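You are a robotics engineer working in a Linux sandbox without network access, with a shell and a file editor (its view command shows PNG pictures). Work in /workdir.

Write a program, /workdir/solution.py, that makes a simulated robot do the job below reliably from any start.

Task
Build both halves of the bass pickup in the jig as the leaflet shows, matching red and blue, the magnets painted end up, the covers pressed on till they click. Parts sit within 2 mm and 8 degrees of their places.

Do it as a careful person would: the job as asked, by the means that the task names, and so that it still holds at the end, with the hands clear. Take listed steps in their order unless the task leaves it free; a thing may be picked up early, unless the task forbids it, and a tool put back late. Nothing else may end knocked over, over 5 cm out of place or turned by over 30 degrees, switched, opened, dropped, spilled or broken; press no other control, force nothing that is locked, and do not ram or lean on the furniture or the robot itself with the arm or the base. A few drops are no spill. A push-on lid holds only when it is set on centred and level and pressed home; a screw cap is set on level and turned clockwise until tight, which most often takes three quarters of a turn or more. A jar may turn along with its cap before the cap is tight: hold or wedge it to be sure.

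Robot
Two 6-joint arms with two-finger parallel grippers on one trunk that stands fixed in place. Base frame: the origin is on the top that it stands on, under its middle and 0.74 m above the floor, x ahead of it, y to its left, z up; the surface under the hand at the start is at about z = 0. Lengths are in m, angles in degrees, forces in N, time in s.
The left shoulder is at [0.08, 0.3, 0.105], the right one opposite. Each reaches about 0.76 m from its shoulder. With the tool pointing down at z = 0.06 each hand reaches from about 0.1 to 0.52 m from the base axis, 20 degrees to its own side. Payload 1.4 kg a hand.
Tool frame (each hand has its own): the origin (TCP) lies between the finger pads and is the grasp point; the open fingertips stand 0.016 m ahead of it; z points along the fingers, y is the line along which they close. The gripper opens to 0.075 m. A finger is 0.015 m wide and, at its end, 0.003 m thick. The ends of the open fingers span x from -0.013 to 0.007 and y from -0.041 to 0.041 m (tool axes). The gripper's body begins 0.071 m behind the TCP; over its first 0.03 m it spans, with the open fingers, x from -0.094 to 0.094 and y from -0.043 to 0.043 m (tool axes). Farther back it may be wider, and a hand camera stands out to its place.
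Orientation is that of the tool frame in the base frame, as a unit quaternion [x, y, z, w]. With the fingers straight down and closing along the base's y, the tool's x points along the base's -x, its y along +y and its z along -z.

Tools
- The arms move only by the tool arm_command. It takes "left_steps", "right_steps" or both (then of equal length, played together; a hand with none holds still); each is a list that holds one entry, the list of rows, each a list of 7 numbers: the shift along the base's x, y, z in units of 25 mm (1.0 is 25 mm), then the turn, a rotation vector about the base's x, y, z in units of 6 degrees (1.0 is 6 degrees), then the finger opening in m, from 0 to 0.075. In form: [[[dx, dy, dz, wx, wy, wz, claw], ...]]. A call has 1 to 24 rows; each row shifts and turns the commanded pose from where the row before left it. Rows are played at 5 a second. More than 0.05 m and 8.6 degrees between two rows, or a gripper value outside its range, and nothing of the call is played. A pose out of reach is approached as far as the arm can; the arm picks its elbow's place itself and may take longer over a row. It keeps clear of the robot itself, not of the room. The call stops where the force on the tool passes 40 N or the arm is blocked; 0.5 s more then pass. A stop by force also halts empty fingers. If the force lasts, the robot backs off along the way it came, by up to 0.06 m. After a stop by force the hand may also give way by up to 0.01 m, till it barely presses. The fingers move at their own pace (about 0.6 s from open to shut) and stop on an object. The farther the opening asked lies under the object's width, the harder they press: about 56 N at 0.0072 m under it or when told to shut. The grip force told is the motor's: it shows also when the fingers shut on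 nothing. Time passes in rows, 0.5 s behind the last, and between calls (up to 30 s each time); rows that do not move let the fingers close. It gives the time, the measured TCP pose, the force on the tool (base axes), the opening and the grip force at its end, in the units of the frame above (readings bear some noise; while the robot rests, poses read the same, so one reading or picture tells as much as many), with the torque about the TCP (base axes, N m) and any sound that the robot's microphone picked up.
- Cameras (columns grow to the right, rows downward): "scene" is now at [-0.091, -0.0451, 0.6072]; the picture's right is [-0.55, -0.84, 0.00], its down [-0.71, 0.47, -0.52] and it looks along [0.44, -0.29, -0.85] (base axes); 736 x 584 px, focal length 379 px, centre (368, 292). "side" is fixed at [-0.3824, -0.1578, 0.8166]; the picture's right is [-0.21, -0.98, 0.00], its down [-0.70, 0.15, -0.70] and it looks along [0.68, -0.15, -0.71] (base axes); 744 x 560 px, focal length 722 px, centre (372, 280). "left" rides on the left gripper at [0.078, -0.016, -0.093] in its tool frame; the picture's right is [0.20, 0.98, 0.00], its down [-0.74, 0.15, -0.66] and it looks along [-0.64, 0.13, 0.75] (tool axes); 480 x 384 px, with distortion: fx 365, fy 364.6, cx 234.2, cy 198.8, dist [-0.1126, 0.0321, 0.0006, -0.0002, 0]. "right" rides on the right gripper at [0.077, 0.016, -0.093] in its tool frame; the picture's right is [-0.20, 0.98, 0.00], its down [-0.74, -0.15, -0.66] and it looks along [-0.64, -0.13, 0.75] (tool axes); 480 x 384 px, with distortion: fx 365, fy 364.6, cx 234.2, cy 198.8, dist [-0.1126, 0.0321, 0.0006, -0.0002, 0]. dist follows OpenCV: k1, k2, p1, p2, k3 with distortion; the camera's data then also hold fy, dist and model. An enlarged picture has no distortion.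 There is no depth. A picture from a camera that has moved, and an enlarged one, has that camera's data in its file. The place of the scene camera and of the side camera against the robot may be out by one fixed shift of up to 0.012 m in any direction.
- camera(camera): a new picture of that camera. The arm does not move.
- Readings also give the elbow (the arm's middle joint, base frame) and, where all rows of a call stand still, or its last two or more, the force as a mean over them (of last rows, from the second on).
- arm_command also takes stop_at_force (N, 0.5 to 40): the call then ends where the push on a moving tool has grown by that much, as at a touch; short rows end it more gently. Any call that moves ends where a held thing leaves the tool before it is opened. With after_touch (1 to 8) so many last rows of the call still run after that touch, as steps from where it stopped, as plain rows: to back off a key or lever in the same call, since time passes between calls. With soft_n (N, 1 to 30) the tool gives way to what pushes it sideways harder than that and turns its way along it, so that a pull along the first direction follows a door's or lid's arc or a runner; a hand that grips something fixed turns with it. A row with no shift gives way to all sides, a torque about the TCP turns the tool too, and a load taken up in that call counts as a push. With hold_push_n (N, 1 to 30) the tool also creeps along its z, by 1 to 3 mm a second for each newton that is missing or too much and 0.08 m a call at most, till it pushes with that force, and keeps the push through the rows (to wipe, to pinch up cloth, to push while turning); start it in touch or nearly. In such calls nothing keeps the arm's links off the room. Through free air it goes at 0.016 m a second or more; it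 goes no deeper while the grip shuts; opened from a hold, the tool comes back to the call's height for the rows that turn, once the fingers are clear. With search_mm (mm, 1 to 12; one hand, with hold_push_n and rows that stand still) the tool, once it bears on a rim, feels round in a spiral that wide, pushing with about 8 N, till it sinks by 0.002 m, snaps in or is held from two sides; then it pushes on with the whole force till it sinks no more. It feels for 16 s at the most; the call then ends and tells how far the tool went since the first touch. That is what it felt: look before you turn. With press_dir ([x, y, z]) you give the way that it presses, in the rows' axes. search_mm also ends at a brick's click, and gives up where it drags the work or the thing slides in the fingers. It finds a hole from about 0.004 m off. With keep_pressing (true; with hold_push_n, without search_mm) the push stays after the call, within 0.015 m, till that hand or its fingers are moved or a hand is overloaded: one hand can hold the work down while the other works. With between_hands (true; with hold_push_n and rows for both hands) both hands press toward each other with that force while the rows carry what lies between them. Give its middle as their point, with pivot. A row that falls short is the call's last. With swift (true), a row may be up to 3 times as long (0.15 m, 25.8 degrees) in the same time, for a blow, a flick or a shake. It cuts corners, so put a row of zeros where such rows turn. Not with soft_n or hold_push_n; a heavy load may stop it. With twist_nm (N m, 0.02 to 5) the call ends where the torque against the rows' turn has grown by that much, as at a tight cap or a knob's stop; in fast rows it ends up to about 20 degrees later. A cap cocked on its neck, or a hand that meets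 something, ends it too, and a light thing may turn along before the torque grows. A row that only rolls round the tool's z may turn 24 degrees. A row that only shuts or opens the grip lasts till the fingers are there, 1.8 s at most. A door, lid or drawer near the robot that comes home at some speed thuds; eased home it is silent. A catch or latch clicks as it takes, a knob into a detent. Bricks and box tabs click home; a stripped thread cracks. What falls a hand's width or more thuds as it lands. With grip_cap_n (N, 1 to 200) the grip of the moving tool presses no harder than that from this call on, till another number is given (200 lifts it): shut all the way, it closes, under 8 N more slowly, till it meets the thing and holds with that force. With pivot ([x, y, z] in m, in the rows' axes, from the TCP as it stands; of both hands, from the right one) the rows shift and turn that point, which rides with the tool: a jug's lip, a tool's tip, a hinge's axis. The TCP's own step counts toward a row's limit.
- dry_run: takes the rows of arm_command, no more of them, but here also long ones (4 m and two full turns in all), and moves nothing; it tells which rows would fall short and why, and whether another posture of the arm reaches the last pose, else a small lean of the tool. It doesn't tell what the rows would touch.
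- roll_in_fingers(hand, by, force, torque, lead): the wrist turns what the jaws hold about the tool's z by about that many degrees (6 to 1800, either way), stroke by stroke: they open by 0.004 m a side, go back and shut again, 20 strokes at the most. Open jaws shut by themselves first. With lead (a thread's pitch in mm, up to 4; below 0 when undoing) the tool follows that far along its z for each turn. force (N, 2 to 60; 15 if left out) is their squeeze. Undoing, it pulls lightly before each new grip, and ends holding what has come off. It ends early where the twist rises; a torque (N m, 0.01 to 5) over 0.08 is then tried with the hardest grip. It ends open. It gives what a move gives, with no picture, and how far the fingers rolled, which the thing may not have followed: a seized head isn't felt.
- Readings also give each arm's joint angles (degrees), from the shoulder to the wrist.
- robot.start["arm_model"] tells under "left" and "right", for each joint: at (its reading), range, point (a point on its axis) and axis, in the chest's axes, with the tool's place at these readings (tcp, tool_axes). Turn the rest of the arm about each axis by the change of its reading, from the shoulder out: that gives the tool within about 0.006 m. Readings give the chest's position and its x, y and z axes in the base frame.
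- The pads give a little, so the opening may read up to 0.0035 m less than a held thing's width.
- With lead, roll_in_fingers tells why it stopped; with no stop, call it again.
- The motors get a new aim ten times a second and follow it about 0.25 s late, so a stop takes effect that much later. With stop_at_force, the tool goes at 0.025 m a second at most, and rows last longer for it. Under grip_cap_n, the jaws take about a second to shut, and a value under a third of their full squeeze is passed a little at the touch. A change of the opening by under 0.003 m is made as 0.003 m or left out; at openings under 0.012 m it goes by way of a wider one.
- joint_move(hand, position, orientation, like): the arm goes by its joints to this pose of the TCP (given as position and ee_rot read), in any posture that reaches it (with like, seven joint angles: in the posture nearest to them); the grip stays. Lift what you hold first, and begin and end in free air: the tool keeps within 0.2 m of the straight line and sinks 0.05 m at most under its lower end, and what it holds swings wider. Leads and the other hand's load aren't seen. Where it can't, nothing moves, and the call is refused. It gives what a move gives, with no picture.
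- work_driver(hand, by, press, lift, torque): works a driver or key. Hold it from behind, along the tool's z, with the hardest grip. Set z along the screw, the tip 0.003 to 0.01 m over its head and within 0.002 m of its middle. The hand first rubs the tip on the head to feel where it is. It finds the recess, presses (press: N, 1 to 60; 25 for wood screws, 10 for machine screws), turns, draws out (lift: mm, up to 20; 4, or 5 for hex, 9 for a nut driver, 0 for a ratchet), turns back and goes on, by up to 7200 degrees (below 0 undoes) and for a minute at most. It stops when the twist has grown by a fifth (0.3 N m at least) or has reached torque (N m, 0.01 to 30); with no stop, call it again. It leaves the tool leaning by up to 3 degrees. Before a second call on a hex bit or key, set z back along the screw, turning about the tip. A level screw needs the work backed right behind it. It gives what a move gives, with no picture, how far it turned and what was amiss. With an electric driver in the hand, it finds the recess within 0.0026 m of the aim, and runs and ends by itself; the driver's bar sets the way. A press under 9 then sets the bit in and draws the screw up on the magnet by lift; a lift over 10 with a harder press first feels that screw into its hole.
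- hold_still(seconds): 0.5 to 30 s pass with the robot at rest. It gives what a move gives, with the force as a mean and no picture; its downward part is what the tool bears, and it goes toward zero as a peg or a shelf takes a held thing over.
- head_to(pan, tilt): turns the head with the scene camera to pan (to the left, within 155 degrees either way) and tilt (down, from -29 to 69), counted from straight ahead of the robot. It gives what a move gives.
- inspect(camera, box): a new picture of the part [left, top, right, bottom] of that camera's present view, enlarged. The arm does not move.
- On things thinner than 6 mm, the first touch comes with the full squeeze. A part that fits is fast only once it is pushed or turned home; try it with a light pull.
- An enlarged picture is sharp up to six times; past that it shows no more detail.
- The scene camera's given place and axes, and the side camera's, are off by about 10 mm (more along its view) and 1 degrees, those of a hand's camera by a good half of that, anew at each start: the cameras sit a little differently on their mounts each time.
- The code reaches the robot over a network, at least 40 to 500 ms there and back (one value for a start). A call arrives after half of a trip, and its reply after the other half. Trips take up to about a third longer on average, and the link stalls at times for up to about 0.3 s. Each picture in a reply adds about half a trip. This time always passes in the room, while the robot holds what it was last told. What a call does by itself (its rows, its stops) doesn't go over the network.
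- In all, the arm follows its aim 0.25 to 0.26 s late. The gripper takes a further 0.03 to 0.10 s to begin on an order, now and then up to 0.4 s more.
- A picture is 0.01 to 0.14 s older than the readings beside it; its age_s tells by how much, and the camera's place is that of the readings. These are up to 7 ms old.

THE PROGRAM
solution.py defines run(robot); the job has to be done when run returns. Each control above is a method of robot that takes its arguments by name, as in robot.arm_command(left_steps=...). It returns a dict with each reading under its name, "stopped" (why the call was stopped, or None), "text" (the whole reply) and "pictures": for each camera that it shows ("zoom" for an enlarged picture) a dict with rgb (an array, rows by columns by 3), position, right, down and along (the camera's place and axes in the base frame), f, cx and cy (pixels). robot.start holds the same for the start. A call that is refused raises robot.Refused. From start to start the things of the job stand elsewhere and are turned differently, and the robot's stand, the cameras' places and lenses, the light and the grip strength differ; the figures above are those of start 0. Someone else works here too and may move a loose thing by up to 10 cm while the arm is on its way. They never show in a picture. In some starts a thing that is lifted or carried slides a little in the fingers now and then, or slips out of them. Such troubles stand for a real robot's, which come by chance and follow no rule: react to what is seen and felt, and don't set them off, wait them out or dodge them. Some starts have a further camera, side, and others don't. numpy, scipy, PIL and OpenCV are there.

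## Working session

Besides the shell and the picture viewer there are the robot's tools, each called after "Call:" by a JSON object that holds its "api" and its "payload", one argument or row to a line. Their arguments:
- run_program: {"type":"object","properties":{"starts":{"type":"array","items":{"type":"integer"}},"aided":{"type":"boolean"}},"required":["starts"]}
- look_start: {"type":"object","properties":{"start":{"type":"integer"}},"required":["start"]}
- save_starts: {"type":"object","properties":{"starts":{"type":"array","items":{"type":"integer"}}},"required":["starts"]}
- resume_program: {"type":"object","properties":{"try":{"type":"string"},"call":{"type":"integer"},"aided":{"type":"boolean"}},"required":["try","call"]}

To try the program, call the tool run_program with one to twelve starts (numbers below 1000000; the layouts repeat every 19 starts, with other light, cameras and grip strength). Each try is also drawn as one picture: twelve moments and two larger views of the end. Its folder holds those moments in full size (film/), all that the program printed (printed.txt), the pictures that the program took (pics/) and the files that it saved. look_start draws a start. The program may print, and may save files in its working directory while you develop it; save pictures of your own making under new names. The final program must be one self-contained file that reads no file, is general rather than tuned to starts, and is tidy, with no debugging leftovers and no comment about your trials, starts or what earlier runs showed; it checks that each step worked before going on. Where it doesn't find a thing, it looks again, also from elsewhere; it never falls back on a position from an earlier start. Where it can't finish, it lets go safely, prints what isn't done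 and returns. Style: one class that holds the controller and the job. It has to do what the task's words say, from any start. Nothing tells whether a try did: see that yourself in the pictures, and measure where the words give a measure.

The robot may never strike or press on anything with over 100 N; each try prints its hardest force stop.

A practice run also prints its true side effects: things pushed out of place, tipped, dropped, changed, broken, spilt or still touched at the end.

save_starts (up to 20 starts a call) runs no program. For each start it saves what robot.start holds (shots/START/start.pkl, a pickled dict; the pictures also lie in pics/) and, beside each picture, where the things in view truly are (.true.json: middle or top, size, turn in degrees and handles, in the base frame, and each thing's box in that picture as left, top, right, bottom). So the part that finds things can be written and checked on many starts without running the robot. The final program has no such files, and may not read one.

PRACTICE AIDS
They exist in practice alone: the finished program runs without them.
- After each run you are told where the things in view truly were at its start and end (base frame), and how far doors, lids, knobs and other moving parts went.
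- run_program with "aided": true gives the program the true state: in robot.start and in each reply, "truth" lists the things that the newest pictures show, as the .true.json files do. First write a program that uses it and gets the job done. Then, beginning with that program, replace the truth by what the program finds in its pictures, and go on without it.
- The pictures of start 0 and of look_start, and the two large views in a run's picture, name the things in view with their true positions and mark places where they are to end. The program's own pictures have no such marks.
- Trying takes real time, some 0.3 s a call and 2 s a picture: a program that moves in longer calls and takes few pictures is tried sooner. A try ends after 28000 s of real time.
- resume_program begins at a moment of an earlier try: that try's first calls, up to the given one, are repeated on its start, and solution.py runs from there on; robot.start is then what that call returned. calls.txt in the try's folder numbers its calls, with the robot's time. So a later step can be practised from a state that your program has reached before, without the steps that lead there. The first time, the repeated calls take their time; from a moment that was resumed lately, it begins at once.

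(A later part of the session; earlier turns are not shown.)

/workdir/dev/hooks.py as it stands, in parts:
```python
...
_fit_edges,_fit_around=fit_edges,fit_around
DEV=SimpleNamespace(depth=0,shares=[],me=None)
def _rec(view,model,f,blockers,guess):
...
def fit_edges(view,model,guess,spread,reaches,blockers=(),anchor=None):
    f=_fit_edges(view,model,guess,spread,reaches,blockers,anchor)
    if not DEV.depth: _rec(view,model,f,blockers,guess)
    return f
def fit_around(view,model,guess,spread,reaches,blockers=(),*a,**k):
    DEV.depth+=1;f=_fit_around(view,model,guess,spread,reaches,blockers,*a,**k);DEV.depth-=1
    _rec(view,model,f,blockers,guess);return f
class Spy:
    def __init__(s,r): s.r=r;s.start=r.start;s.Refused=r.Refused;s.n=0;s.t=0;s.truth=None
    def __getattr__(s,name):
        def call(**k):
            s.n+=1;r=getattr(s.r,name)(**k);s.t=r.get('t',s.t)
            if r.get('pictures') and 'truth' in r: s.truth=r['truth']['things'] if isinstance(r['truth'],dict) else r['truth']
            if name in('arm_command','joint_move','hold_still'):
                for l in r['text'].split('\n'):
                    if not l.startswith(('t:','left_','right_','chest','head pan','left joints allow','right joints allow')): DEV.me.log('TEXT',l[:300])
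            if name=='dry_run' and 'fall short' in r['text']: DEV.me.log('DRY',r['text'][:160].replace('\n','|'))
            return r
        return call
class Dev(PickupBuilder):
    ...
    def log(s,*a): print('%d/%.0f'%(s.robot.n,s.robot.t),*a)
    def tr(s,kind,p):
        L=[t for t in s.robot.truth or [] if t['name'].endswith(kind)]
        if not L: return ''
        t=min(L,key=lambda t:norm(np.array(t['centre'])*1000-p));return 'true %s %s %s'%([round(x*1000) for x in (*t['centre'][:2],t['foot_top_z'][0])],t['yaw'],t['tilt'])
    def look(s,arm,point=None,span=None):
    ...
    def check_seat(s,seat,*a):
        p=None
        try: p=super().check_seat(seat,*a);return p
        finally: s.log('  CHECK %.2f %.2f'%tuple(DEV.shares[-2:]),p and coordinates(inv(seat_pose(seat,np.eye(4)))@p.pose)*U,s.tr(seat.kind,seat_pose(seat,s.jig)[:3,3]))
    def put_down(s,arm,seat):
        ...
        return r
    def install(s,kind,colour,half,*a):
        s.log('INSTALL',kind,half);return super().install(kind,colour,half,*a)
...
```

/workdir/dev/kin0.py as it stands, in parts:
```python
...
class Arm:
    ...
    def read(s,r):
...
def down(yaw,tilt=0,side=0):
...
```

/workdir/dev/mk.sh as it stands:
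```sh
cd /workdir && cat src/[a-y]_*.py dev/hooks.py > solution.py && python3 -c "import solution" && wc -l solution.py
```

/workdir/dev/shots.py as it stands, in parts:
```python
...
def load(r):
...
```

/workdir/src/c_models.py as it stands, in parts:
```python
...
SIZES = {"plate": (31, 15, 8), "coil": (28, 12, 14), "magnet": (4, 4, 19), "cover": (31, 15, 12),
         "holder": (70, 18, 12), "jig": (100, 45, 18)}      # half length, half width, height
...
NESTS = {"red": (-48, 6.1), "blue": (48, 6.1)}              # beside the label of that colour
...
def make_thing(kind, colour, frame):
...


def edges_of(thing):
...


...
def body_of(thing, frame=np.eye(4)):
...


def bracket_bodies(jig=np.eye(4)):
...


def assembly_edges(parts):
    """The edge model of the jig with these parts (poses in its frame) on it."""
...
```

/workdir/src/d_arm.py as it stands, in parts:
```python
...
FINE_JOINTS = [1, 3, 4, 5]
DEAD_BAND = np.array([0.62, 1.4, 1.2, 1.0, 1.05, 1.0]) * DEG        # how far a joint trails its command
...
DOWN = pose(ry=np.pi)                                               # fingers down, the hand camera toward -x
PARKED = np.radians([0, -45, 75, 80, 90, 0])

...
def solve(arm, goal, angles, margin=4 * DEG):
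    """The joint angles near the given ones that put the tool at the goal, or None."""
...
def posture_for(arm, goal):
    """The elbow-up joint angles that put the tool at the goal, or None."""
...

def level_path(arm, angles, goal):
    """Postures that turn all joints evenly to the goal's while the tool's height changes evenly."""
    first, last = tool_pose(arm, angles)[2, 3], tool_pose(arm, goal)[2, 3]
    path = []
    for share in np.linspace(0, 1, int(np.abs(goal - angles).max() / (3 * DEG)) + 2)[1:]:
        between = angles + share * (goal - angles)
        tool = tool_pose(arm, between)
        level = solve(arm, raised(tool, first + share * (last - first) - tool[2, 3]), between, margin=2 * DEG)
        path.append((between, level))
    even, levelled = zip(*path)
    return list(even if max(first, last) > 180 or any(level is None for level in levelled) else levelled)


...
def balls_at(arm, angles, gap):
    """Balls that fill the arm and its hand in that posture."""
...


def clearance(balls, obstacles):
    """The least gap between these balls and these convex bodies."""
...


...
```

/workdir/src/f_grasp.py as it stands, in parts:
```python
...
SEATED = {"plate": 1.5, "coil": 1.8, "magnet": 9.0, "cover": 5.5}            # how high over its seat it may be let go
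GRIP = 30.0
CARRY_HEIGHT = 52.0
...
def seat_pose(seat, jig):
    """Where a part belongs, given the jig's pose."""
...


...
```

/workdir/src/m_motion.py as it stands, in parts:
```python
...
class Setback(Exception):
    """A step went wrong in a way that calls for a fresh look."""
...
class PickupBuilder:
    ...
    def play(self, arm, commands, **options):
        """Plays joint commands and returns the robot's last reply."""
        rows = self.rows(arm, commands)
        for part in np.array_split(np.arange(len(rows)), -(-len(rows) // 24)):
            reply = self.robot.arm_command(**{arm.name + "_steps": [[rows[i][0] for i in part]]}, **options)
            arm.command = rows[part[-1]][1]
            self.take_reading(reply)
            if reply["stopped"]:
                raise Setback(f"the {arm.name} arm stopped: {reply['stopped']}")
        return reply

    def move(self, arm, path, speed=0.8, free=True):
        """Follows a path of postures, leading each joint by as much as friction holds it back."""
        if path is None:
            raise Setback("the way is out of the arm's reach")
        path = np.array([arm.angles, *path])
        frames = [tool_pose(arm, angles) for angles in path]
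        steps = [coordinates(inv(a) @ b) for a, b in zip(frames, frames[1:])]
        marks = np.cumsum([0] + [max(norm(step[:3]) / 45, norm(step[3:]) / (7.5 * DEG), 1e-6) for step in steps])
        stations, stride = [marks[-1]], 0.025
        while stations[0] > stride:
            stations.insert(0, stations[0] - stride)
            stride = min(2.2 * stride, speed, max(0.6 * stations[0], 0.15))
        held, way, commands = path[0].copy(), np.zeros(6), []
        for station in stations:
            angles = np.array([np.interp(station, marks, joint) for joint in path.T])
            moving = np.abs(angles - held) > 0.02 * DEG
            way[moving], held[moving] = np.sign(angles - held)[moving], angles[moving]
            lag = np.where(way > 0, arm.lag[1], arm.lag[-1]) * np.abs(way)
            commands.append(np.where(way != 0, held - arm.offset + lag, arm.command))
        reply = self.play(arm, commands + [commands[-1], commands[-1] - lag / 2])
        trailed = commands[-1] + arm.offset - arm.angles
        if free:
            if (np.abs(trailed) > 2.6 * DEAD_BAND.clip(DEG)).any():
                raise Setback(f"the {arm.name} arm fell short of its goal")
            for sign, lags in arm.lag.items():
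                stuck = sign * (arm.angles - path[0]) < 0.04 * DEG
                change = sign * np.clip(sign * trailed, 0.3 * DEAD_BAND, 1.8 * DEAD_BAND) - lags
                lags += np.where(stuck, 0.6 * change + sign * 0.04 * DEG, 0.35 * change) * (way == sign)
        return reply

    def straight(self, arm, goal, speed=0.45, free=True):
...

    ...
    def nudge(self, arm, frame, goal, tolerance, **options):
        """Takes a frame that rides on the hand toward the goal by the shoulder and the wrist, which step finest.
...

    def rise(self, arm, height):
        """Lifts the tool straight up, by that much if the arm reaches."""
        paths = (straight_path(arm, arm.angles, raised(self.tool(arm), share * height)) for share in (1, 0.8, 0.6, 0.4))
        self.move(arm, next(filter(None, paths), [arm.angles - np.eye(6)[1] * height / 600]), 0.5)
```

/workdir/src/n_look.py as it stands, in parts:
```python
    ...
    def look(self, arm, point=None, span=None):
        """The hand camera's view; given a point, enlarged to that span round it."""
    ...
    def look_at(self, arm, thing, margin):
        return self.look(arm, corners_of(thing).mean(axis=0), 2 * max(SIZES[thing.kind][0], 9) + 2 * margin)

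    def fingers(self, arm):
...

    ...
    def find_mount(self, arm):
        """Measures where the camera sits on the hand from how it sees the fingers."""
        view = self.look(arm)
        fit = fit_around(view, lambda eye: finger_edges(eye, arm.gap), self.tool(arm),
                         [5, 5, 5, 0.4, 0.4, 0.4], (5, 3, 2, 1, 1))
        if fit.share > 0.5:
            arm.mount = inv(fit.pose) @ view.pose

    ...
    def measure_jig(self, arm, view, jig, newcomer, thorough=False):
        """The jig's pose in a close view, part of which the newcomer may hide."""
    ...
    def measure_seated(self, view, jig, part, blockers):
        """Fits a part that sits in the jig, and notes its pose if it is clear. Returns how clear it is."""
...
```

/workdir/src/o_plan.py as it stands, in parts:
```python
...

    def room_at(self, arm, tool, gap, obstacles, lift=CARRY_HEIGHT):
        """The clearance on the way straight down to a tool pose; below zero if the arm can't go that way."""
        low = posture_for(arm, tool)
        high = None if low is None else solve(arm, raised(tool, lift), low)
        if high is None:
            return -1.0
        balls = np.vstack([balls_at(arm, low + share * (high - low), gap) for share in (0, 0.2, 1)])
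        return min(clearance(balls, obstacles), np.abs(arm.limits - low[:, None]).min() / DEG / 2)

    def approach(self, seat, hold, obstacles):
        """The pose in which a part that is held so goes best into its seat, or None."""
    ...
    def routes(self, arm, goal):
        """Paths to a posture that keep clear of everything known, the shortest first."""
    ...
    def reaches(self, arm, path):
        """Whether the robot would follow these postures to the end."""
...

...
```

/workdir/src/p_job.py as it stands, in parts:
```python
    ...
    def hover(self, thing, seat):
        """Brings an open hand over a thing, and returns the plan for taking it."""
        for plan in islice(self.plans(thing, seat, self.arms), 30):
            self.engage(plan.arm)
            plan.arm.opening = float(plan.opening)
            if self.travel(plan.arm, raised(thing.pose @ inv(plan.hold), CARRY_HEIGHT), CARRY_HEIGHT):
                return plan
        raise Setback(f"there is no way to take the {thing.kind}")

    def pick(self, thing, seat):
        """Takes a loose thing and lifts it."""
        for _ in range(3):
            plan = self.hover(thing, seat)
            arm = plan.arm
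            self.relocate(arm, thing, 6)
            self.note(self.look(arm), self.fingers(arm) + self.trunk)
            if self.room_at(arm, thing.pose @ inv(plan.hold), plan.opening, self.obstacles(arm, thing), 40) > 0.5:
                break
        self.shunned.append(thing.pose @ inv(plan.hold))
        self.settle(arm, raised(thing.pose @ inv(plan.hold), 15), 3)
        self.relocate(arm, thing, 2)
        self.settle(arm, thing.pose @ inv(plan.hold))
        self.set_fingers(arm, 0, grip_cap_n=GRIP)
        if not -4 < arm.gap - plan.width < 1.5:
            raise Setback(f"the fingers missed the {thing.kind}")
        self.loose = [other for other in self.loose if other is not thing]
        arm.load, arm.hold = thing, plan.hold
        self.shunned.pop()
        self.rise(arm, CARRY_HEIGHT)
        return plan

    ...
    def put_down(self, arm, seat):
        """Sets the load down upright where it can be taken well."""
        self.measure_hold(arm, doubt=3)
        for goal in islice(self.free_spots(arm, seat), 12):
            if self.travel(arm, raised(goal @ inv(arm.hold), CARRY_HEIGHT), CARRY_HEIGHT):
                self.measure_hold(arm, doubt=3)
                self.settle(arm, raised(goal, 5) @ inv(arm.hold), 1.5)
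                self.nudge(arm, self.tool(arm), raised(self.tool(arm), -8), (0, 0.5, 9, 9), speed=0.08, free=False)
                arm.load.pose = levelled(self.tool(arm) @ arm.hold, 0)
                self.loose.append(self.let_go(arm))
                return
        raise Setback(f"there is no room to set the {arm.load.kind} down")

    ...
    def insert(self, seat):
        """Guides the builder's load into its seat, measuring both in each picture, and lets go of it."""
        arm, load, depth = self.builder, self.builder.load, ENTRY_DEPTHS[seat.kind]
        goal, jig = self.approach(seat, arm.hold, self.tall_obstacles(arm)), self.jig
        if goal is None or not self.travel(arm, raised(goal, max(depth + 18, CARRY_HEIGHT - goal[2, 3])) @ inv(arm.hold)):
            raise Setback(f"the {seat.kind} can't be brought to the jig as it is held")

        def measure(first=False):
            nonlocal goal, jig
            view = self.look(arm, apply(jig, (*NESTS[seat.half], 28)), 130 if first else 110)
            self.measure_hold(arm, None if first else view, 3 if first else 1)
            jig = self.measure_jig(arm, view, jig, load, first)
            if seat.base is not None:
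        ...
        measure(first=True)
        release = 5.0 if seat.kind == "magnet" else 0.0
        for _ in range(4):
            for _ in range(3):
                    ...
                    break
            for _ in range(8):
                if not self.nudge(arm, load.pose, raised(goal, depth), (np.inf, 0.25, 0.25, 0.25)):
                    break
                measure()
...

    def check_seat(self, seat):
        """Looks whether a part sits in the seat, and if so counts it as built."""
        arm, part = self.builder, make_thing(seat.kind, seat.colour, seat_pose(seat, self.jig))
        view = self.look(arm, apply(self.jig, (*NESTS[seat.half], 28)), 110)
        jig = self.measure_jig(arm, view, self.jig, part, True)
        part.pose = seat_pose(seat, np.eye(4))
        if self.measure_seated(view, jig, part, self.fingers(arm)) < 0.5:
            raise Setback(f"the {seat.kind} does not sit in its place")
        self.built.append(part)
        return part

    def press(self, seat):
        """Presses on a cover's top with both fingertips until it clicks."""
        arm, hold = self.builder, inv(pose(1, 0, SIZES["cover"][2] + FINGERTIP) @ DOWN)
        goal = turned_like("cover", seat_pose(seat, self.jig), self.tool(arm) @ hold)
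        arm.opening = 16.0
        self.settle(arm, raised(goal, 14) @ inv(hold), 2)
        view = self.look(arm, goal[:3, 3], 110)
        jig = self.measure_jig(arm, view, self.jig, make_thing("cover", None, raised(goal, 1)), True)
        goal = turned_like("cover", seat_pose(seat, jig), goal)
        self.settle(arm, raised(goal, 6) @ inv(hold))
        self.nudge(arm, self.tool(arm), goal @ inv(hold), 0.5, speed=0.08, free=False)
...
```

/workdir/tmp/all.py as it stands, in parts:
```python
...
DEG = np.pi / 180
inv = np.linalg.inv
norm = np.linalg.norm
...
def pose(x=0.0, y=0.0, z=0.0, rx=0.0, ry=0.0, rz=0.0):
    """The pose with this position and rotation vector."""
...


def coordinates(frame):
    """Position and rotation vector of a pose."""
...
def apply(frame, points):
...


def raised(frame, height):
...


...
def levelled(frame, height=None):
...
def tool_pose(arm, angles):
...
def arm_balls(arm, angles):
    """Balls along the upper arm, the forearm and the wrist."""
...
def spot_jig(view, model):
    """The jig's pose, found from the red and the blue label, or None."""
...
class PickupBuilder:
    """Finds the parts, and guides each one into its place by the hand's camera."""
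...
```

```bash
cd /workdir && cat > tmp/t1.py <<'E'
exec(open('/workdir/dev/tools.py').read())
b=PickupBuilder(SimpleNamespace(start=pickle.load(open('shots/15/start.pkl','rb'))))
a=b.arms[0]
print(a.limits.T/DEG, a.angles/DEG)
for q in ([0,-45,75,80,90,0],[0,-38,80,70,90,0],[0,-35,85,70,90,0],[0,-30,80,75,90,0],[0,-45,100,70,90,0],[0,-50,110,60,90,0]):
    q=np.radians(q);B=arm_balls(a,q);print(q/DEG,'elbow',B[1,:3],'wrist',B[-2,:3],'knuckle',B[-1,:3],'tool',tool_pose(a,q)[:3,3])
for s in range(19):
    st=pickle.load(open(f'shots/{s}/start.pkl','rb'));print(s,st['left_position'],st['right_position'],st['head pan, tilt'],list(st['pictures']))
E
python3 tmp/t1.py; cat shots/0/pics/000_scene.true.json | head -c 1500
```

```text
[[-148.  -88.    2.  -88.    2. -118.]
 [ 173.  118.  175.   88.  178.  118.]] [ 0.62 25.14 73.87 81.21 89.06  1.14]
[  0. -45.  75.  80.  90.   0.] elbow [-106.7   299.92  291.63] wrist [-36.15 299.94 533.85] knuckle [ 46.84 299.97 545.66] tool [174.59 299.96 410.27]
[  0. -38.  80.  70.  90.   0.] elbow [-82.56 299.92 313.  ] wrist [ 36.8  299.94 535.25] knuckle [120.16 299.97 544.16] tool [243.11 299.97 404.39]
[  0. -35.  85.  70.  90.   0.] elbow [-71.45 299.92 321.22] wrist [ 77.68 299.94 524.7 ] knuckle [161.46 299.97 521.92] tool [263.77 299.97 366.4 ]
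[  0. -30.  80.  75.  90.   0.] elbow [-52.03 299.92 333.6 ] wrist [ 97.1  299.94 537.08] knuckle [180.32 299.97 527.01] tool [268.68 299.97 363.16]
[  0. -45. 100.  70.  90.   0.] elbow [-106.7   299.92  291.63] wrist [ 59.6  299.94 481.34] knuckle [142.83 299.97 471.27] tool [231.18 299.97 307.42]
[  0. -50. 110.  60.  90.   0.] elbow [-122.25  299.92  274.65] wrist [ 59.95 299.94 449.15] knuckle [143.73 299.97 446.37] tool [246.03 299.97 290.84]
0 [0.3087, 0.293, 0.131] [0.3996, -0.2927, 0.123] [-33.2, 58.5] ['scene', 'right', 'left', 'side']
1 [0.3077, 0.2928, 0.1268] [0.3998, -0.2937, 0.1223] [-8.3, 60.2] ['scene', 'right', 'left', 'side']
2 [0.3003, 0.2406, 0.115] [0.186, -0.6277, 0.1166] [-13.9, 58.8] ['scene', 'right', 'left', 'side']
3 [0.3906, 0.2184, 0.118] [0.3986, -0.2932, 0.1249] [-9.4, 56.1] ['scene', 'right', 'left', 'side']
4 [0.398, 0.292, 0.1181] [0.3089, -0.2938, 0.1251] [23.4, 57.1] ['scene', 'right', 'left', 'side']
5 [0.3962, 0.293, 0.1215] [0.3088, -0.2932, 0.1245] [8.1, 63.1] ['scene', 'right', 'left', 'side']
6 [0.3084, 0.2926, 0.1352] [0.3999, -0.2933, 0.1217] [-9.4, 57.5] ['scene', 'right', 'left', 'side']
7 [0.308, 0.2928, 0.1365] [0.3996, -0.2928, 0.1222] [-14.1, 59.9] ['scene', 'right', 'left', 'side']
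8 [0.3993, 0.2922, 0.1175] [0.3882, -0.2173, 0.1244] [20.4, 59.8] ['scene', 'right', 'left', 'side']
9 [0.3994, 0.2921, 0.1245] [0.3884, -0.2164, 0.1249] [15.9, 58.8] ['scene', 'right', 'left', 'side']
10 [0.3084, 0.2925, 0.1324] [0.3995, -0.2918, 0.1227] [-6.7, 60.5] ['scene', 'right', 'left', 'side']
11 [0.3031, 0.2931, 0.1477] [0.3992, -0.2923, 0.1227] [-7.5, 60.9] ['scene', 'right', 'left', 'side']
12 [0.3992, 0.2925, 0.1181] [0.3087, -0.2932, 0.1247] [15.3, 62.1] ['scene', 'right', 'left', 'side']
13 [0.3087, 0.2925, 0.1196] [0.4001, -0.2932, 0.1218] [-12.9, 60.9] ['scene', 'right', 'left', 'side']
14 [0.2995, 0.241, 0.144] [0.3994, -0.2924, 0.1219] [-7.2, 58.7] ['scene', 'right', 'left', 'side']
15 [0.3983, 0.2927, 0.1249] [0.3993, -0.2932, 0.1224] [4.1, 59.6] ['scene', 'right', 'left', 'side']
16 [0.3074, 0.2929, 0.1223] [0.3996, -0.2925, 0.1228] [-6.6, 56.8] ['scene', 'right', 'left', 'side']
17 [0.4, 0.2919, 0.125] [0.311, -0.2926, 0.1819] [12.3, 58.1] ['scene', 'right', 'left', 'side']
18 [0.3088, 0.2926, 0.1342] [0.3994, -0.2923, 0.1222] [-17.6, 59.6] ['scene', 'right', 'left', 'side']
{"time_s": 0.0, "things": [{"name": "base plate", "centre": [0.421, -0.049, 0.004], "size": [0.062, 0.03, 0.008], "yaw": 35.0, "tilt": 0, "foot_top_z": [0.0, 0.008], "box": [204, 256, 240, 279]}, {"name": "red coil", "centre": [0.226, -0.214, 0.007], "size": [0.056, 0.024, 0.014], "yaw": -162.0, "tilt": 0, "foot_top_z": [0.0, 0.014], "box": [331, 285, 360, 311]}, {"name": "red magnet", "centre": [0.162, -0.035, 0.009], "size": [0.008, 0.008, 0.019], "yaw": 161.0, "tilt": 0, "foot_top_z": [0.0, 0.019], "box": [270, 372, 277, 381]}, {"name": "red magnet", "centre": [0.101, -0.073, 0.015], "size": [0.008, 0.008, 0.019], "yaw": -45.0, "tilt": 0, "foot_top_z": [0.006, 0.025], "box":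 [308, 389, 315, 397]}, {"name": "red magnet", "centre": [0.192, -0.154, 0.009], "size": [0.008, 0.008, 0.019], "yaw": -77.0, "tilt": 0, "foot_top_z": [0.0, 0.019], "box": [324, 323, 330, 331]}, {"name": "red magnet", "centre": [0.231, -0.085, 0.009], "size": [0.008, 0.008, 0.019], "yaw": 158.0, "tilt": 0, "foot_top_z": [0.0, 0.019], "box": [279, 325, 285, 334]}, {"name": "base plate", "centre": [0.436, -0.515, 0.004], "size": [0.062, 0.03, 0.008], "yaw": 118.0, "tilt": 0, "foot_top_z": [0.0, 0.008]}, {"name": "blue coil", "centre": [0.463, -0.119, 0.007], "size": [0.056, 0.024, 0.014], "yaw": -75.0, "tilt": 0, "foot_top_z": [0.0, 0.014], "box": [232, 226, 261, 250]}, {"name": "blue magnet", "centre": [0.481, -0.275, 0.009], "size": [0.008, 0.008, 0.019], "yaw": -99.0, "tilt": 0, "foot_top_z": [0.0, 0.0
```

```bash
cd /workdir && cat > dev/ed.py <<'E'
import sys
def sub(f,*pairs):
    p='/workdir/'+f;s=open(p).read()
    for a,b in zip(pairs[::2],pairs[1::2]):
        assert s.count(a)==1,(f,s.count(a),a[:80])
        s=s.replace(a,b)
    open(p,'w').write(s)
def fn(f,name,new):
    """replace the whole function or method"""
    import re
    p='/workdir/'+f;L=open(p).read().split('\n')
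    I=[i for i,l in enumerate(L) if re.match(r'(    )?def %s\('%name,l)];assert len(I)==1,(f,name,I)
    i=I[0];ind=len(L[i])-len(L[i].lstrip());j=i+1
    while j<len(L) and (not L[j].strip() or len(L[j])-len(L[j].lstrip())>ind): j+=1
    while not L[j-1].strip(): j-=1
    new=new.strip('\n')
    if not new:
        while j<len(L)-1 and not L[j].strip(): j+=1
    open(p,'w').write('\n'.join(L[:i]+(new.split('\n') if new else [])+L[j:]))
E
cat > tmp/e.py <<'E'
import sys;sys.path.insert(0,'/workdir/dev');from ed import *
sub('src/d_arm.py','[0, -45, 75, 80, 90, 0]','[0, -35, 85, 70, 90, 0]',
'''def level_path(arm''','''def rising_path(arm, angles, height):
    """Postures that lift the tool by that height, or None. Once over the parts, a leaning tool also draws back."""
    tool, path = tool_pose(arm, angles), [angles]
    for step in np.linspace(0, height, 5)[1:]:
        path.append(solve(arm, pose(*-0.5 * max(0, step - 15) * tool[:2, 2], step) @ tool, path[-1], margin=2 * DEG))
        if path[-1] is None:
            return None
    return path


def level_path(arm''')
fn('src/o_plan.py','room_at','''
    def room_at(self, arm, tool, gap, obstacles, lift=CARRY_HEIGHT):
        """The clearance on the way down to a tool pose; below zero if the arm can't go that way."""
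        low = posture_for(arm, tool)
        path = None if low is None else rising_path(arm, low, lift)
        if path is None:
            return -1.0
        balls = np.vstack([balls_at(arm, path[i], gap) for i in (0, 1, -1)])
        return min(clearance(balls, obstacles), np.abs(arm.limits - low[:, None]).min() / DEG / 2)
''')
fn('src/o_plan.py','travel','''
    def travel(self, arm, tool, height=0.0):
        """Takes the tool to that height over a pose to which it can go down. Returns whether there was a way."""
        low = posture_for(arm, tool)
        up = None if low is None else rising_path(arm, low, height)
        for path in islice(self.routes(arm, up[-1]), 4) if up else ():
            if self.reaches(arm, path + up[::-1]):
                self.move(arm, path)
                return True
        return False
''')
fn('src/m_motion.py','settle','''
    def trim(self, arm, hold, goal, tolerance):
        """Nudges till the readings put the frame that is held so at the goal. Returns whether that took any."""
        count = 0
        while count < 5 and self.nudge(arm, self.tool(arm) @ hold, goal, tolerance):
            count += 1
        return count > 0

    def settle(self, arm, goal, tolerance=0.8):
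        """Brings the tool to the goal on a straight line, and then closer than friction would leave it."""
        self.straight(arm, goal, 0.4)
        self.trim(arm, np.eye(4), goal, tolerance)
''')
fn('src/m_motion.py','rise','''
    def rise(self, arm, height):
        """Lifts the tool; at the end of the arm's reach by the shoulder alone."""
        self.move(arm, rising_path(arm, arm.angles, height) or [arm.angles - np.eye(6)[1] * height / 600], 0.5)
''')
sub('src/m_motion.py','''                raise Setback(f"the {arm.name} arm stopped: {reply['stopped']}")
''','''                raise Setback(f"the {arm.name} arm stopped: {reply['stopped']}")
            if "out of reach" in reply["text"]:
                raise Setback(f"the {arm.name} arm could not follow")
''','2.6 * DEAD_BAND','4 * DEAD_BAND','0.6 * change + sign * 0.04 * DEG','0.9 * change + sign * 0.05 * DEG')
sub('src/n_look.py','2 * max(SIZES[thing.kind][0], 9) + 2 * margin)','2.5 * (max(SIZES[thing.kind][0], 9) + margin))',
'''        view = self.look(arm)
        fit = fit_around(view, assembly_edges(self.built), self.jig, [20, 20, 10, 4, 4, 6], (10, 6, 4, 3, 2, 1, 1),
                         self.fingers(arm))
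''','''        view, model = self.look(arm), assembly_edges(self.built)
        fit = max((fit_around(view, model, guess, [20, 20, 10, 4, 4, 6], (10, 6, 4, 3, 2, 1, 1), self.fingers(arm))
                   for guess in (self.jig, spot_jig(view, model)) if guess is not None), key=lambda fit: fit.count)
''')
sub('src/p_job.py','self.travel(plan.arm, raised(thing.pose @ inv(plan.hold), CARRY_HEIGHT), CARRY_HEIGHT)','self.travel(plan.arm, thing.pose @ inv(plan.hold), CARRY_HEIGHT)',
'self.travel(arm, raised(goal @ inv(arm.hold), CARRY_HEIGHT), CARRY_HEIGHT)','self.travel(arm, goal @ inv(arm.hold), CARRY_HEIGHT)',
'self.travel(arm, raised(goal, max(depth + 18, CARRY_HEIGHT - goal[2, 3])) @ inv(arm.hold))','self.travel(arm, goal @ inv(arm.hold), max(depth + 18, CARRY_HEIGHT - goal[2, 3]))',
'''            for _ in range(8):
                if not self.nudge(arm, load.pose, raised(goal, depth), (np.inf, 0.25, 0.25, 0.25)):
''','''            for _ in range(3):
                if not self.trim(arm, arm.hold, raised(goal, depth), (np.inf, 0.25, 0.25, 0.25)):
''')
fn('src/p_job.py','check_seat','''
    def check_seat(self, seat):
        """Looks whether a part sits in the seat, and if so counts it as built; one that lies askew counts as loose."""
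        arm, part = self.builder, make_thing(seat.kind, seat.colour, seat_pose(seat, self.jig))
        view = self.look(arm, apply(self.jig, (*NESTS[seat.half], 28)), 110)
        jig = self.measure_jig(arm, view, self.jig, part, True)
        part.pose = seat_pose(seat, jig)
        blockers = self.fingers(arm) + bracket_bodies(jig) + [body_of(other, jig) for other in self.built]
        fit = fit_thing(view, part, (2, 3, 3, 2), 1.5, blockers)
        miss = coordinates(inv(part.pose) @ fit.pose)
        if fit.share < 0.5:
            raise Setback(f"the {seat.kind} is not in its place")
        if norm(miss[:2]) > 2 or miss[2] > RESTING[seat.kind] or norm(miss[3:5]) * SIZES[seat.kind][0] > 1.2:
            part.pose = fit.pose
            self.loose.append(part)
            raise Setback(f"the {seat.kind} lies askew")
        part.pose = levelled(inv(jig) @ fit.pose, seat_pose(seat, np.eye(4))[2, 3])
        self.measure_seated(view, jig, part, self.fingers(arm))
        self.built.append(part)
        return part
''')
sub('src/f_grasp.py','GRIP = 30.0','RESTING = {"plate": 2.5, "coil": 2.5, "magnet": 3.5, "cover": 2.5}\nGRIP = 30.0')
sub('dev/hooks.py',"def install(s,kind","""def nudge(s,arm,*a,**k):
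        q=arm.angles;s.want=None;r=super().nudge(arm,*a,**k)
        if r and VERB: s.log('      n',*('%s'%(x[FINE_JOINTS]/DEG).round(2).tolist() for x in(s.want-q,arm.angles-q,arm.lag[1],arm.lag[-1])))
        return r
    def move(s,arm,path,*a,**k):
        s.want=path and path[-1];return super().move(arm,path,*a,**k)
    def install(s,kind""","DEV=SimpleNamespace","VERB=True\nDEV=SimpleNamespace",
"""s.log('  CHECK %.2f %.2f'%tuple(DEV.shares[-2:]),""","""s.log('  CHECK %.2f %.2f'%(DEV.thing[0],DEV.shares[-1]),DEV.thing[1],""",
"class Spy:","""_fit_thing=fit_thing
def fit_thing(view,thing,spread,doubt,blockers,*a,**k):
    DEV.depth+=1;f=_fit_thing(view,thing,spread,doubt,blockers,*a,**k);DEV.depth-=1
    _rec(view,edges_of(thing),f,blockers,thing.pose);DEV.thing=f.share,coordinates(inv(thing.pose)@f.pose)*U;return f
class Spy:""","    _rec(view,model,f,blockers,guess);return f","    if not DEV.depth: _rec(view,model,f,blockers,guess)\n    return f",
"t['foot_top_z'][0])]","t['foot_top_z'][0],t['centre'][2]-t['size'][2]/2)]")
E
python3 tmp/e.py && sh dev/mk.sh
```

```text
1481 solution.py
```

Call:
{"api": "run_program", "payload": {
  "starts": [76,81],
  "aided": true
}}

```text
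start 76: the program ran to its end; ended at 893 s after 795 calls; force stops 0; side effects: pu blue0 is still touched; picture: runs/015_start76/film.png
truly, at the start (base frame, m): base plate middle [0.421, -0.049, 0.004], turned 35.0 degrees; red coil middle [0.226, -0.214, 0.007], turned -162.0 degrees; red magnet middle [0.162, -0.035, 0.009], turned 161.0 degrees; red magnet middle [0.101, -0.073, 0.015], turned -45.0 degrees; red magnet middle [0.192, -0.154, 0.009], turned -77.0 degrees; red magnet middle [0.231, -0.085, 0.009], turned 158.0 degrees; base plate middle [0.436, -0.515, 0.004], turned 118.0 degrees; blue coil middle [0.463, -0.119, 0.007], turned -75.0 degrees; blue magnet middle [0.481, -0.275, 0.009], turned -99.0 degrees; blue magnet middle [0.348, -0.292, 0.009], turned -130.0 degrees; blue magnet middle [0.621, -0.275, 0.009], turned 18.0 degrees; blue magnet middle [0.564, -0.418, 0.009], turned -43.0 degrees; pickup cover middle [0.298, -0.003, 0.006], turned -119.0 degrees; pickup cover middle [0.567, -0.178, 0.006], turned 9.0 degrees; magnet holder middle [0.479, -0.349, 0.006], turned -45.0 degrees; pickup leaflet middle [0.571, 0.041, 0.133], turned -44.0 degrees
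truly, at the end (base frame, m): base plate middle [0.324, -0.132, 0.022], turned -45.0 degrees; red coil middle [0.324, -0.133, 0.028], turned 135.0 degrees; red magnet middle [0.328, -0.137, 0.03], turned 118.0 degrees; red magnet middle [0.336, -0.145, 0.03], turned -91.0 degrees; red magnet middle [0.319, -0.128, 0.03], turned -120.0 degrees; red magnet middle [0.311, -0.12, 0.03], turned 115.0 degrees; base plate middle [0.392, -0.199, 0.022], turned 135.0 degrees; blue coil middle [0.393, -0.199, 0.028], turned -45.0 degrees; blue magnet middle [0.382, -0.186, 0.048], turned 116.0 degrees; blue magnet middle [0.381, -0.187, 0.03], turned -177.0 degrees; blue magnet middle [0.621, -0.275, 0.009], turned 18.0 degrees; blue magnet middle [0.564, -0.418, 0.009], turned -43.0 degrees; pickup cover middle [0.298, -0.003, 0.006], turned -119.0 degrees; pickup cover middle [0.567, -0.178, 0.006], turned 9.0 degrees; magnet holder middle [0.479, -0.349, 0.006], turned -45.0 degrees; pickup leaflet middle [0.571, 0.041, 0.133], turned -44.0 degrees

start 81: the program ran to its end; ended at 551 s after 416 calls; force stops 0; side effects: none; picture: runs/015_start81/film.png
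truly, at the start (base frame, m): base plate middle [0.307, -0.011, 0.004], turned 131.0 degrees; red coil middle [0.273, 0.243, 0.007], turned 87.0 degrees; red magnet middle [0.431, 0.386, 0.009], turned -127.0 degrees; red magnet middle [0.509, 0.249, 0.009], turned -152.0 degrees; red magnet middle [0.463, 0.221, 0.009], turned -73.0 degrees; red magnet middle [0.255, 0.059, 0.009], turned 151.0 degrees; base plate middle [0.214, 0.176, 0.004], turned 2.0 degrees; blue coil middle [0.102, 0.114, 0.007], turned 78.0 degrees; blue magnet middle [0.26, 0.019, 0.009], turned -21.0 degrees; blue magnet middle [0.162, -0.05, 0.015], turned -119.0 degrees; blue magnet middle [0.146, -0.08, 0.015], turned -119.0 degrees; blue magnet middle [0.049, 0.069, 0.009], turned 54.0 degrees; pickup cover middle [0.433, 0.116, 0.006], turned -177.0 degrees; pickup cover middle [0.24, -0.129, 0.006], turned -58.0 degrees; magnet holder middle [0.45, 0.32, 0.006], turned -135.0 degrees; magnet holder middle [0.154, -0.065, 0.006], turned -119.0 degrees
truly, at the end (base frame, m): base plate middle [0.295, 0.103, 0.022], turned -135.0 degrees; red coil middle [0.362, 0.171, 0.028], turned -135.0 degrees; red magnet middle [0.431, 0.386, 0.009], turned -127.0 degrees; red magnet middle [0.509, 0.249, 0.009], turned -152.0 degrees; red magnet middle [0.374, 0.183, 0.03], turned 149.0 degrees; red magnet middle [0.366, 0.175, 0.03], turned 0.0 degrees; base plate middle [0.363, 0.171, 0.022], turned 45.0 degrees; blue coil middle [0.295, 0.103, 0.028], turned -135.0 degrees; blue magnet middle [0.26, 0.019, 0.009], turned -21.0 degrees; blue magnet middle [0.162, -0.05, 0.015], turned -119.0 degrees; blue magnet middle [0.146, -0.08, 0.015], turned -119.0 degrees; blue magnet middle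 [0.049, 0.069, 0.009], turned 54.0 degrees; pickup cover middle [0.433, 0.116, 0.006], turned -177.0 degrees; pickup cover middle [0.24, -0.129, 0.006], turned -58.0 degrees; magnet holder middle [0.45, 0.32, 0.006], turned -135.0 degrees; pickup leaflet middle [0.556, -0.011, 0.133], turned -126.0 degrees
```

```bash
cd /workdir && grep -v '^ *$' runs/015_start81/printed.txt | grep -v '       n' | cut -c1-200 | head -190
```

```text
0/0 SEARCH
20/10  found _hol(146,-69,0|1.7) _hol(443,316,0|1.6) _cov(427,113,0|1.7) _cov(232,-133,0|1.7) rcoi(266,240,0|1.8) bcoi(94,110,0|1.8) _pla(299,-15,0|1.8) _pla(203,172,0|1.7) rmag(248,55,0|1.7) rmag(457
24/30  cal left 0.99 [ 0.   0.  -0.2 -4.7 -0.8 -0.1] [ 343.1  141.6    0.     0.     0.  -133.2] [  82.3  -23.6 -107.1]
27/36  cal left 1.00 [-0.   0.1 -0.4 -4.4 -1.  -1.7] [ 344.1  141.3    0.     0.     0.  -134.8] [  82.3  -23.6 -107.1]
27/36 INSTALL plate red
29/40  hover plate [228.4 175.    0. ] left direct tilt 0 open 52 cost 0 q [ 30.  -4. 121.  63.  90.  33.]
30/40   reloc 0.87 [ 4.2  0.4 -1.  -0.3  0.1  0. ] z -1.0 true [214, 176, 0, 0] 2.0 0
33/45   reloc 0.89 [ 0.5  0.3 -0.9 -0.  -0.9 -0.2] z -1.8 true [214, 176, 0, 0] 2.0 0
40/56   hold 0.84 [-0.4 -0.1 -1.3  0.7 -0.6  0. ] gap 29.4
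40/56    m 0.84 0.99 [ 3.1  2.1 35.9 -0.5 -0.5  0.3] F [-3.6  1.2 -0.5] true [364, 175, 54, 54] 45.0 0
42/59    m 0.92 0.89 [-1.8 -0.6  8.4 -1.  -2.4 -0.5] F [-0.2  0.3 -0.6] true [364, 171, 25, 26] 45.0 0
44/61    m 0.92 0.86 [ 2.7  0.3  5.8 -0.1  2.2  0.6] F [-1.7  0.4 -1. ] true [365, 173, 22, 24] 46.0 3
46/64    m 0.92 0.87 [-0.9  0.1  3.8  0.6  0.4  0.2] F [ 1.6 -0.2 -0.1] true [363, 170, 21, 22] 45.0 2
52/71    m 0.93 0.84 [-0.7  0.3  3.9  0.8  0.3  0.2] F [ 1.1  0.1 -0.6] true [363, 171, 21, 22] 45.0 2
58/78    m 0.92 0.74 [ 0.6  0.1  3.5  0.7 -0.2  0.1] F [ 0.5 -0.5  0.1] true [364, 171, 21, 21] 45.0 1
64/86    m 0.91 0.84 [-0.3  0.1  3.8  0.7  0.   0.1] F [ 1.9 -0.2 -0.2] true [363, 171, 21, 22] 45.0 1
66/88    m 0.97 0.84 [-0.2  0.4  2.9  0.8  0.   0.1] F [1.3 1.1 1.6] true [363, 171, 20, 21] 45.0 2
68/90    m 0.89 0.85 [-0.1  0.3 -0.1  0.3 -0.  -0.2] F [1.  1.3 2.1] true [363, 171, 18, 18] 45.0 1
71/94   CHECK 0.89 0.87 [ 0.  -0.3 -0.3 -0.   0.4 -0.2] [ 0.2 -0.3  0.   0.   0.  -0.1] true [363, 171, 18, 18] 45.0 0
71/94 INSTALL plate blue
73/100  hover plate [325.8 -12.    0. ] left direct tilt 0 open 52 cost 0 q [49. 44. 56. 80. 90.  0.]
74/100   reloc 0.88 [ 0.9  2.6  1.9  0.4  1.  -0.1] z 1.9 true [307, -11, 0, 0] 131.0 0
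77/104   reloc 0.91 [-0.1  1.2 -0.1  0.5  0.9 -0.1] z 1.8 true [307, -11, 0, 0] 131.0 0
89/124   hold 0.92 [-0.2 -0.1  0.8 -0.1 -0.4  0.1] gap 29.1
89/124    m 0.92 0.99 [-2.8 -0.5 37.4  0.1  0.6 -0.4] F [1.3 0.3 0.3] true [297, 105, 55, 55] -135.0 1
91/127    m 0.92 0.81 [ 0.2 -0.1  3.6 -0.4 -0.1 -0. ] F [ 0.8 -1.3  0.1] true [295, 103, 21, 22] -135.0 1
93/129    m 0.93 0.82 [-0.2  1.  10.2  0.4  0.2 -0. ] F [ 0.3 -0.4 -1. ] true [296, 102, 28, 29] -135.0 0
95/131    m 0.92 0.82 [-1.4 -0.2  4.4 -0.   0.1  0.2] F [-0.1 -0.2 -1.1] true [296, 104, 22, 23] -135.0 1
101/138    m 0.94 0.77 [-0.4  0.7  4.5  0.3 -0.3  0.3] F [-1.  -0.3 -0.1] true [296, 103, 23, 23] -135.0 0
107/145    m 0.93 0.75 [-0.5  0.4  4.3  0.2 -0.3 -0.1] F [ 0.7 -0.5  0.6] true [296, 103, 22, 22] -135.0 0
112/151    m 0.95 0.81 [ 0.2  0.1  4.3  0.2 -0.6 -0.1] F [-0.9  1.  -0.3] true [295, 103, 22, 22] -135.0 1
114/153    m 0.87 0.82 [ 0.2 -0.4  0.3 -0.4 -0.6 -0.1] F [-0.7  0.1  1.8] true [295, 103, 18, 18] -135.0 1
116/155    m 0.84 0.78 [ 0.1  0.2  0.2 -0.1  0.2 -0.3] F [1.5 0.2 1.2] true [296, 103, 18, 18] -135.0 1
119/159   CHECK 0.87 0.85 [ 0.   0.1 -0.2 -0.   0.1 -0.3] [ 0.1  0.1  0.   0.   0.  -0.3] true [295, 103, 18, 18] -135.0 0
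119/159 INSTALL coil red
122/167  hover coil [291.7 243.    0. ] left direct tilt 0 open 46 cost 0 q [ 24.  -4. 119.  64.  90. -69.]
123/167   reloc 1.00 [ 1.7 -0.7 -0.6  0.7 -0.4  0.2] z -0.6 true [273, 243, 0, 0] 87.0 0
126/172   reloc 0.97 [-1.8  0.1 -0.3  0.9 -0.2 -0.3] z -0.9 true [273, 243, 0, 0] 87.0 0
136/190   hold 0.93 [ 0.  -0.2 -0.9  0.8 -0.4 -0.5] gap 23.7
136/190    m 0.93 0.86 [-0.5 -2.2 33.6  0.7 -0.2  0.5] F [-1.8  1.4 -1.1] true [362, 173, 55, 55] -135.0 0
138/192    m 1.00 0.79 [-1.8  1.1  9.   0.6  0.   0.2] F [-0.2  0.6 -0.3] true [364, 171, 30, 30] -135.0 0
142/197    m 0.99 0.81 [-0.3  0.8  8.7  0.4 -0.1  0.1] F [0.9 0.  0.3] true [363, 170, 30, 30] -135.0 0
144/199    m 0.98 0.86 [ 0.3 -0.3  4.  -0.2 -0.6  0.1] F [0.8 1.8 1.4] true [362, 171, 25, 25] -135.0 1
146/202    m 0.89 0.79 [-0.6 -0.3 -0.5  0.1  0.1 -0.1] F [0.4 1.2 1.1] true [363, 171, 21, 21] -135.0 1
149/206   CHECK 1.00 1.00 [-0.3 -0.5 -0.6 -0.6  0.3  0.1] [ 0.  -0.3  0.   0.   0.   0.2] true [362, 171, 21, 21] -135.0 0
149/206 INSTALL coil blue
152/214  hover coil [119.9 112.3   0. ] left direct tilt 0 open 46 cost 0 q [ 77.  -7. 122.  64.  90. -24.]
153/214   reloc 1.00 [ 0.8 -1.9  1.5  0.6  0.7 -0. ] z 1.5 true [102, 114, 0, 0] 78.0 0
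157/220   reloc 0.99 [-0.5  1.   0.   0.6  0.7  0. ] z 1.5 true [102, 114, 0, 0] 78.0 0
166/236   hold 0.90 [-0.1 -0.1  0.2  0.4 -0.6 -0. ] gap 23.4
166/236    m 0.90 0.87 [-0.5 -2.3 31.4 -0.   0.5 -0.3] F [-0.3  0.9 -1.2] true [294, 105, 52, 53] -135.0 1
168/239    m 0.97 0.87 [0.1 1.5 7.9 0.3 0.  0.2] F [ 0.1 -0.9 -0.7] true [296, 102, 29, 29] -135.0 0
170/241    m 0.96 0.85 [ 0.5  0.7  8.1  0.7 -0.2  0. ] F [-0.5  0.1 -0.1] true [295, 102, 29, 29] -135.0 1
176/248    m 0.96 0.86 [-0.8  1.   7.4  0.4  0.1  0. ] F [-0.4  0.3  0.4] true [296, 103, 28, 28] -135.0 1
182/255    m 0.96 0.86 [-0.3 -0.3  7.2  0.3 -0.1  0.1] F [ 0.3 -0.2 -0.4] true [295, 103, 28, 28] -135.0 1
184/257    m 0.96 0.88 [-0.2 -1.1  4.5 -0.5 -0.1  0. ] F [-0.4 -0.5  2.9] true [295, 104, 25, 26] -135.0 1
186/260    m 0.94 0.85 [-0.3 -1.   4.3 -0.3 -0.1 -0.1] F [1.3 0.6 9.5] true [295, 104, 25, 26] -135.0 1
188/262    m 0.96 0.86 [ 2.6  1.9  8.8 -0.1 -0.1 -0.3] F [ 0.2 -1.2 -0.9] true [295, 100, 30, 30] -135.0 1
194/269    m 0.96 0.88 [-0.3  0.9  8.7 -0.1  0.7 -0.1] F [-0.3  0.1 -1.1] true [296, 103, 29, 30] -135.0 2
196/272    m 0.86 0.82 [-0.1 -0.6  2.5 -1.2  0.7  0. ] F [-1.4  0.6 -0.9] true [295, 103, 23, 24] -135.0 3
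198/274    m 0.92 0.84 [ 0.2 -0.  -0.2  0.1  0.3  0.1] F [1.  0.3 0.5] true [295, 103, 21, 21] -135.0 1
201/278   CHECK 1.00 1.00 [ 0.1 -0.1 -0.7  0.7  0.2  0.1] [ 0.5 -0.1  0.   0.   0.   0.1] true [295, 103, 21, 21] -135.0 0
201/278 INSTALL magnet red
203/284  hover magnet [482.5 222.2   0. ] left direct tilt 0 open 30 cost 0 q [ 4. 35. 69. 76. 90. 95.]
204/284   reloc 0.92 [ 1.2 -3.1 -2.3  0.2 -0.5 -0. ] z -2.3 true [463, 221, 0, -1] -73.0 0
207/288   reloc 0.96 [-0.4 -0.6  0.  -0.2 -0.6  0. ] z -2.3 true [463, 221, 0, -1] -73.0 0
218/307   hold 0.86 [ 0.1 -0.1  1.8  1.2  0.8 -0. ] gap 6.6
218/307    m 0.86 0.88 [-0.9 -0.6 30.1 -0.6 -0.9 -0. ] F [ 0.9 -0.6  0.6] true [374, 185, 53, 54] 153.0 1
221/310    m 0.87 0.93 [ 0.9 -0.9 17.3 -0.2 -0.3 -0. ] F [ 1.5 -0.8  0.1] true [373, 183, 40, 40] 153.0 1
228/317    m 0.87 0.95 [ 0.2 -0.8 17.5 -0.1  0.2  0. ] F [2.  1.1 0.6] true [373, 184, 40, 40] 152.0 1
235/325    m 0.94 0.94 [-1.   0.9 17.6  0.4  0.6 -0. ] F [ 2.2 -0.5  0.1] true [375, 183, 40, 40] 152.0 1
242/332    m 0.84 0.95 [ 0.7  0.6 17.6  0.4  0.4 -0. ] F [ 1.8 -0.5  0.3] true [374, 182, 40, 40] 152.0 1
245/335    m 0.83 0.96 [ 0.6 -0.4 11.2 -0.1  0.1  0. ] F [-1.1  0.   1.8] true [373, 183, 34, 33] 152.0 1
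248/337    m 0.49 0.90 [ 0.4  0.2  0.9 -1.5 -0.6 -0. ] F [0.3 0.3 0.3] true [374, 183, 24, 24] 152.0 1
251/341   CHECK 0.89 0.81 [ 0.1  0.3 -2.1 -0.   0.   0. ] [ 0.1  0.3  0.   0.   0.  -0. ] true [374, 183, 21, 20] 149.0 0
251/341 INSTALL magnet red
253/348  hover magnet [274.6  58.2   0. ] left direct tilt 10 open 30 cost 6 q [ 62.  16.  98.  68. 100. -72.]
254/348   reloc 0.83 [ 0.   0.1  1.6  0.1 -0.2 -0. ] z 1.6 true [255, 59, 0, -1] 151.0 0
258/355   reloc 0.84 [-1.5 -1.1  0.3  0.1  0.1 -0. ] z 1.9 true [255, 59, 0, -1] 151.0 0
271/380   hold 0.84 [-2.   0.4 -1.5  1.  -1.1  0.2] gap 6.6
271/380    m 0.84 0.83 [ 1.8 -3.6 16.8 -0.6 -1.8 -0. ] F [ 1.6 -0.4  0. ] true [374, 183, 21, 20] 149.0 0
274/383    m 0.87 0.85 [-0.5  0.4 18.   0.   0.3 -0. ] F [2.4 0.4 0.2] true [367, 173, 43, 44] -4.0 2
281/390    m 0.87 0.87 [-1.2  0.1 16.6 -0.1  0.5  0. ] F [ 1.4 -0.5  0.5] true [368, 174, 42, 42] -4.0 2
288/397    m 0.87 0.85 [-0.4  0.6 16.9  0.   0.4 -0. ] F [1.  0.4 0.3] true [367, 173, 42, 42] -4.0 2
295/405    m 0.87 0.84 [ 1.1 -0.6 16.9 -0.3  0.2  0. ] F [1.6 0.1 0.1] true [374, 183, 21, 20] 149.0 0
298/408    m 0.85 0.84 [ 2.7 -1.5  9.5 -1.1 -1.  -0. ] F [0.1 0.9 0.9] true [374, 183, 21, 20] 149.0 0
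301/410    m 0.85 0.86 [ 2.1  0.1  9.4  0.  -0.3  0. ] F [0.6 0.7 1.6] true [374, 183, 21, 20] 149.0 0
304/413    m 0.86 0.85 [ 1.5 -1.4 16.9 -0.2  0.1  0. ] F [ 0.2 -0.3 -1.3] true [374, 183, 21, 20] 149.0 0
311/421    m 0.87 0.84 [-0.1  0.3 17.7  0.3  0.4 -0. ] F [ 0.1  0.5 -0.5] true [367, 173, 43, 44] -4.0 1
318/428    m 0.86 0.87 [-1.5 -0.8 17.7 -0.1  0.7  0. ] F [ 0.  -0.2  0. ] true [367, 175, 43, 44] -4.0 2
321/431    m 0.87 0.88 [-0.9  0.4 18.4  0.3  0.5 -0. ] F [ 0.1 -0.4 -0.7] true [367, 173, 44, 44] -4.0 2
324/433    m 0.85 0.85 [ 0.8 -0.7  8.9 -0.7 -0.9 -0. ] F [-0.7 -0.6  0.3] true [374, 183, 21, 20] 149.0 0
327/436    m 0.86 0.86 [-0.2 -0.9  7.9 -0.2  0.3  0. ] F [ 1.  -0.4  0.7] true [374, 183, 21, 20] 149.0 0
330/440   CHECK 0.85 0.82 [ 0.1  0.4 -0.8  0.3  0.6 -0. ] [0.1 0.4 0.  0.  0.  0. ] true [374, 183, 21, 20] 149.0 0
330/440 INSTALL magnet red
331/440 DRY left hand would fall short: row 22 (row 22: joint 4 at its end (1 is at the shoulder); short by 0.011 m and 7.0 degrees; another posture of the arm reaches the 
332/440 DRY left hand would fall short: row 22 (row 22: joint 4 at its end (1 is at the shoulder); short by 0.009 m and 5.0 degrees; another posture of the arm reaches the 
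335/451 TEXT left hand out of reach, approached as far as the arm can: row 16 (row 16: joint 4 at its end (1 is at the shoulder); short by 0.007 m and 0.0 degrees)
Setback: the left arm could not follow
339/455 SEARCH
359/463  found _hol(172,-66,0|1.6) _hol(468,320,0|1.7) _cov(259,-131,0|1.7) _cov(453,117,0|1.6) rmag(528,250,0|1.7) rmag(448,387,0|1.6) bmag(181,-52,6|1.8) bmag(164,-81,6|1.7) bmag(280,18,0|1.8) bmag(
362/485 TEXT left hand out of reach, approached as far as the arm can: row 7 (row 7: joint 4 at its end (1 is at the shoulder); short by 0.011 m and 3.0 degrees)
Setback: the left arm could not follow
366/489 SEARCH
386/497  found _hol(172,-67,0|1.6) _hol(468,320,0|1.6) _cov(259,-131,0|1.7) _cov(453,117,0|1.6) rmag(528,250,0|1.7) rmag(448,387,0|1.5) bmag(181,-52,6|1.8) bmag(164,-81,6|1.7) bmag(280,18,0|1.8) bmag(
389/517 TEXT left hand out of reach, approached as far as the arm can: row 8 (row 8: joint 4 at its end (1 is at the shoulder); short by 0.016 m and 5.0 degrees)
Setback: the left arm could not follow
393/521 SEARCH
413/530  found _hol(172,-66,0|1.6) _hol(467,320,0|1.6) _cov(453,117,0|1.6) _cov(259,-131,0|1.7) rmag(528,250,0|1.7) rmag(449,387,0|1.6) bmag(181,-52,6|1.8) bmag(164,-81,6|1.7) bmag(280,18,0|1.8) bmag(
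416/551 TEXT left hand out of reach, approached as far as the arm can: row 9 (row 9: joint 4 at its end (1 is at the shoulder); short by 0.007 m and 2.0 degrees)
Setback: the left arm could not follow
Traceback (most recent call last):
  File "solution.py", line 1478, in run
    try: getattr(e,'work',e.build)()
         ~~~~~~~~~~~~~~~~~~~~~~~~~^^
  File "solution.py", line 1383, in build
    self.install("magnet", half, half, coils[half], pose(x))
    ~~~~~~~~~~~~^^^^^^^^^^^^^^^^^^^^^^^^^^^^^^^^^^^^^^^^^^^^
  File "solution.py", line 1475, in install
    s.log('INSTALL',kind,half);return super().install(kind,colour,half,*a)
                                      ~~~~~~~~~~~~~~~^^^^^^^^^^^^^^^^^^^^^
  File "solution.py", line 1372, in install
    raise Failure("too many setbacks")
<run_path>.Failure: too many setbacks
416/551 END built 6 real 935 cpu 78
```

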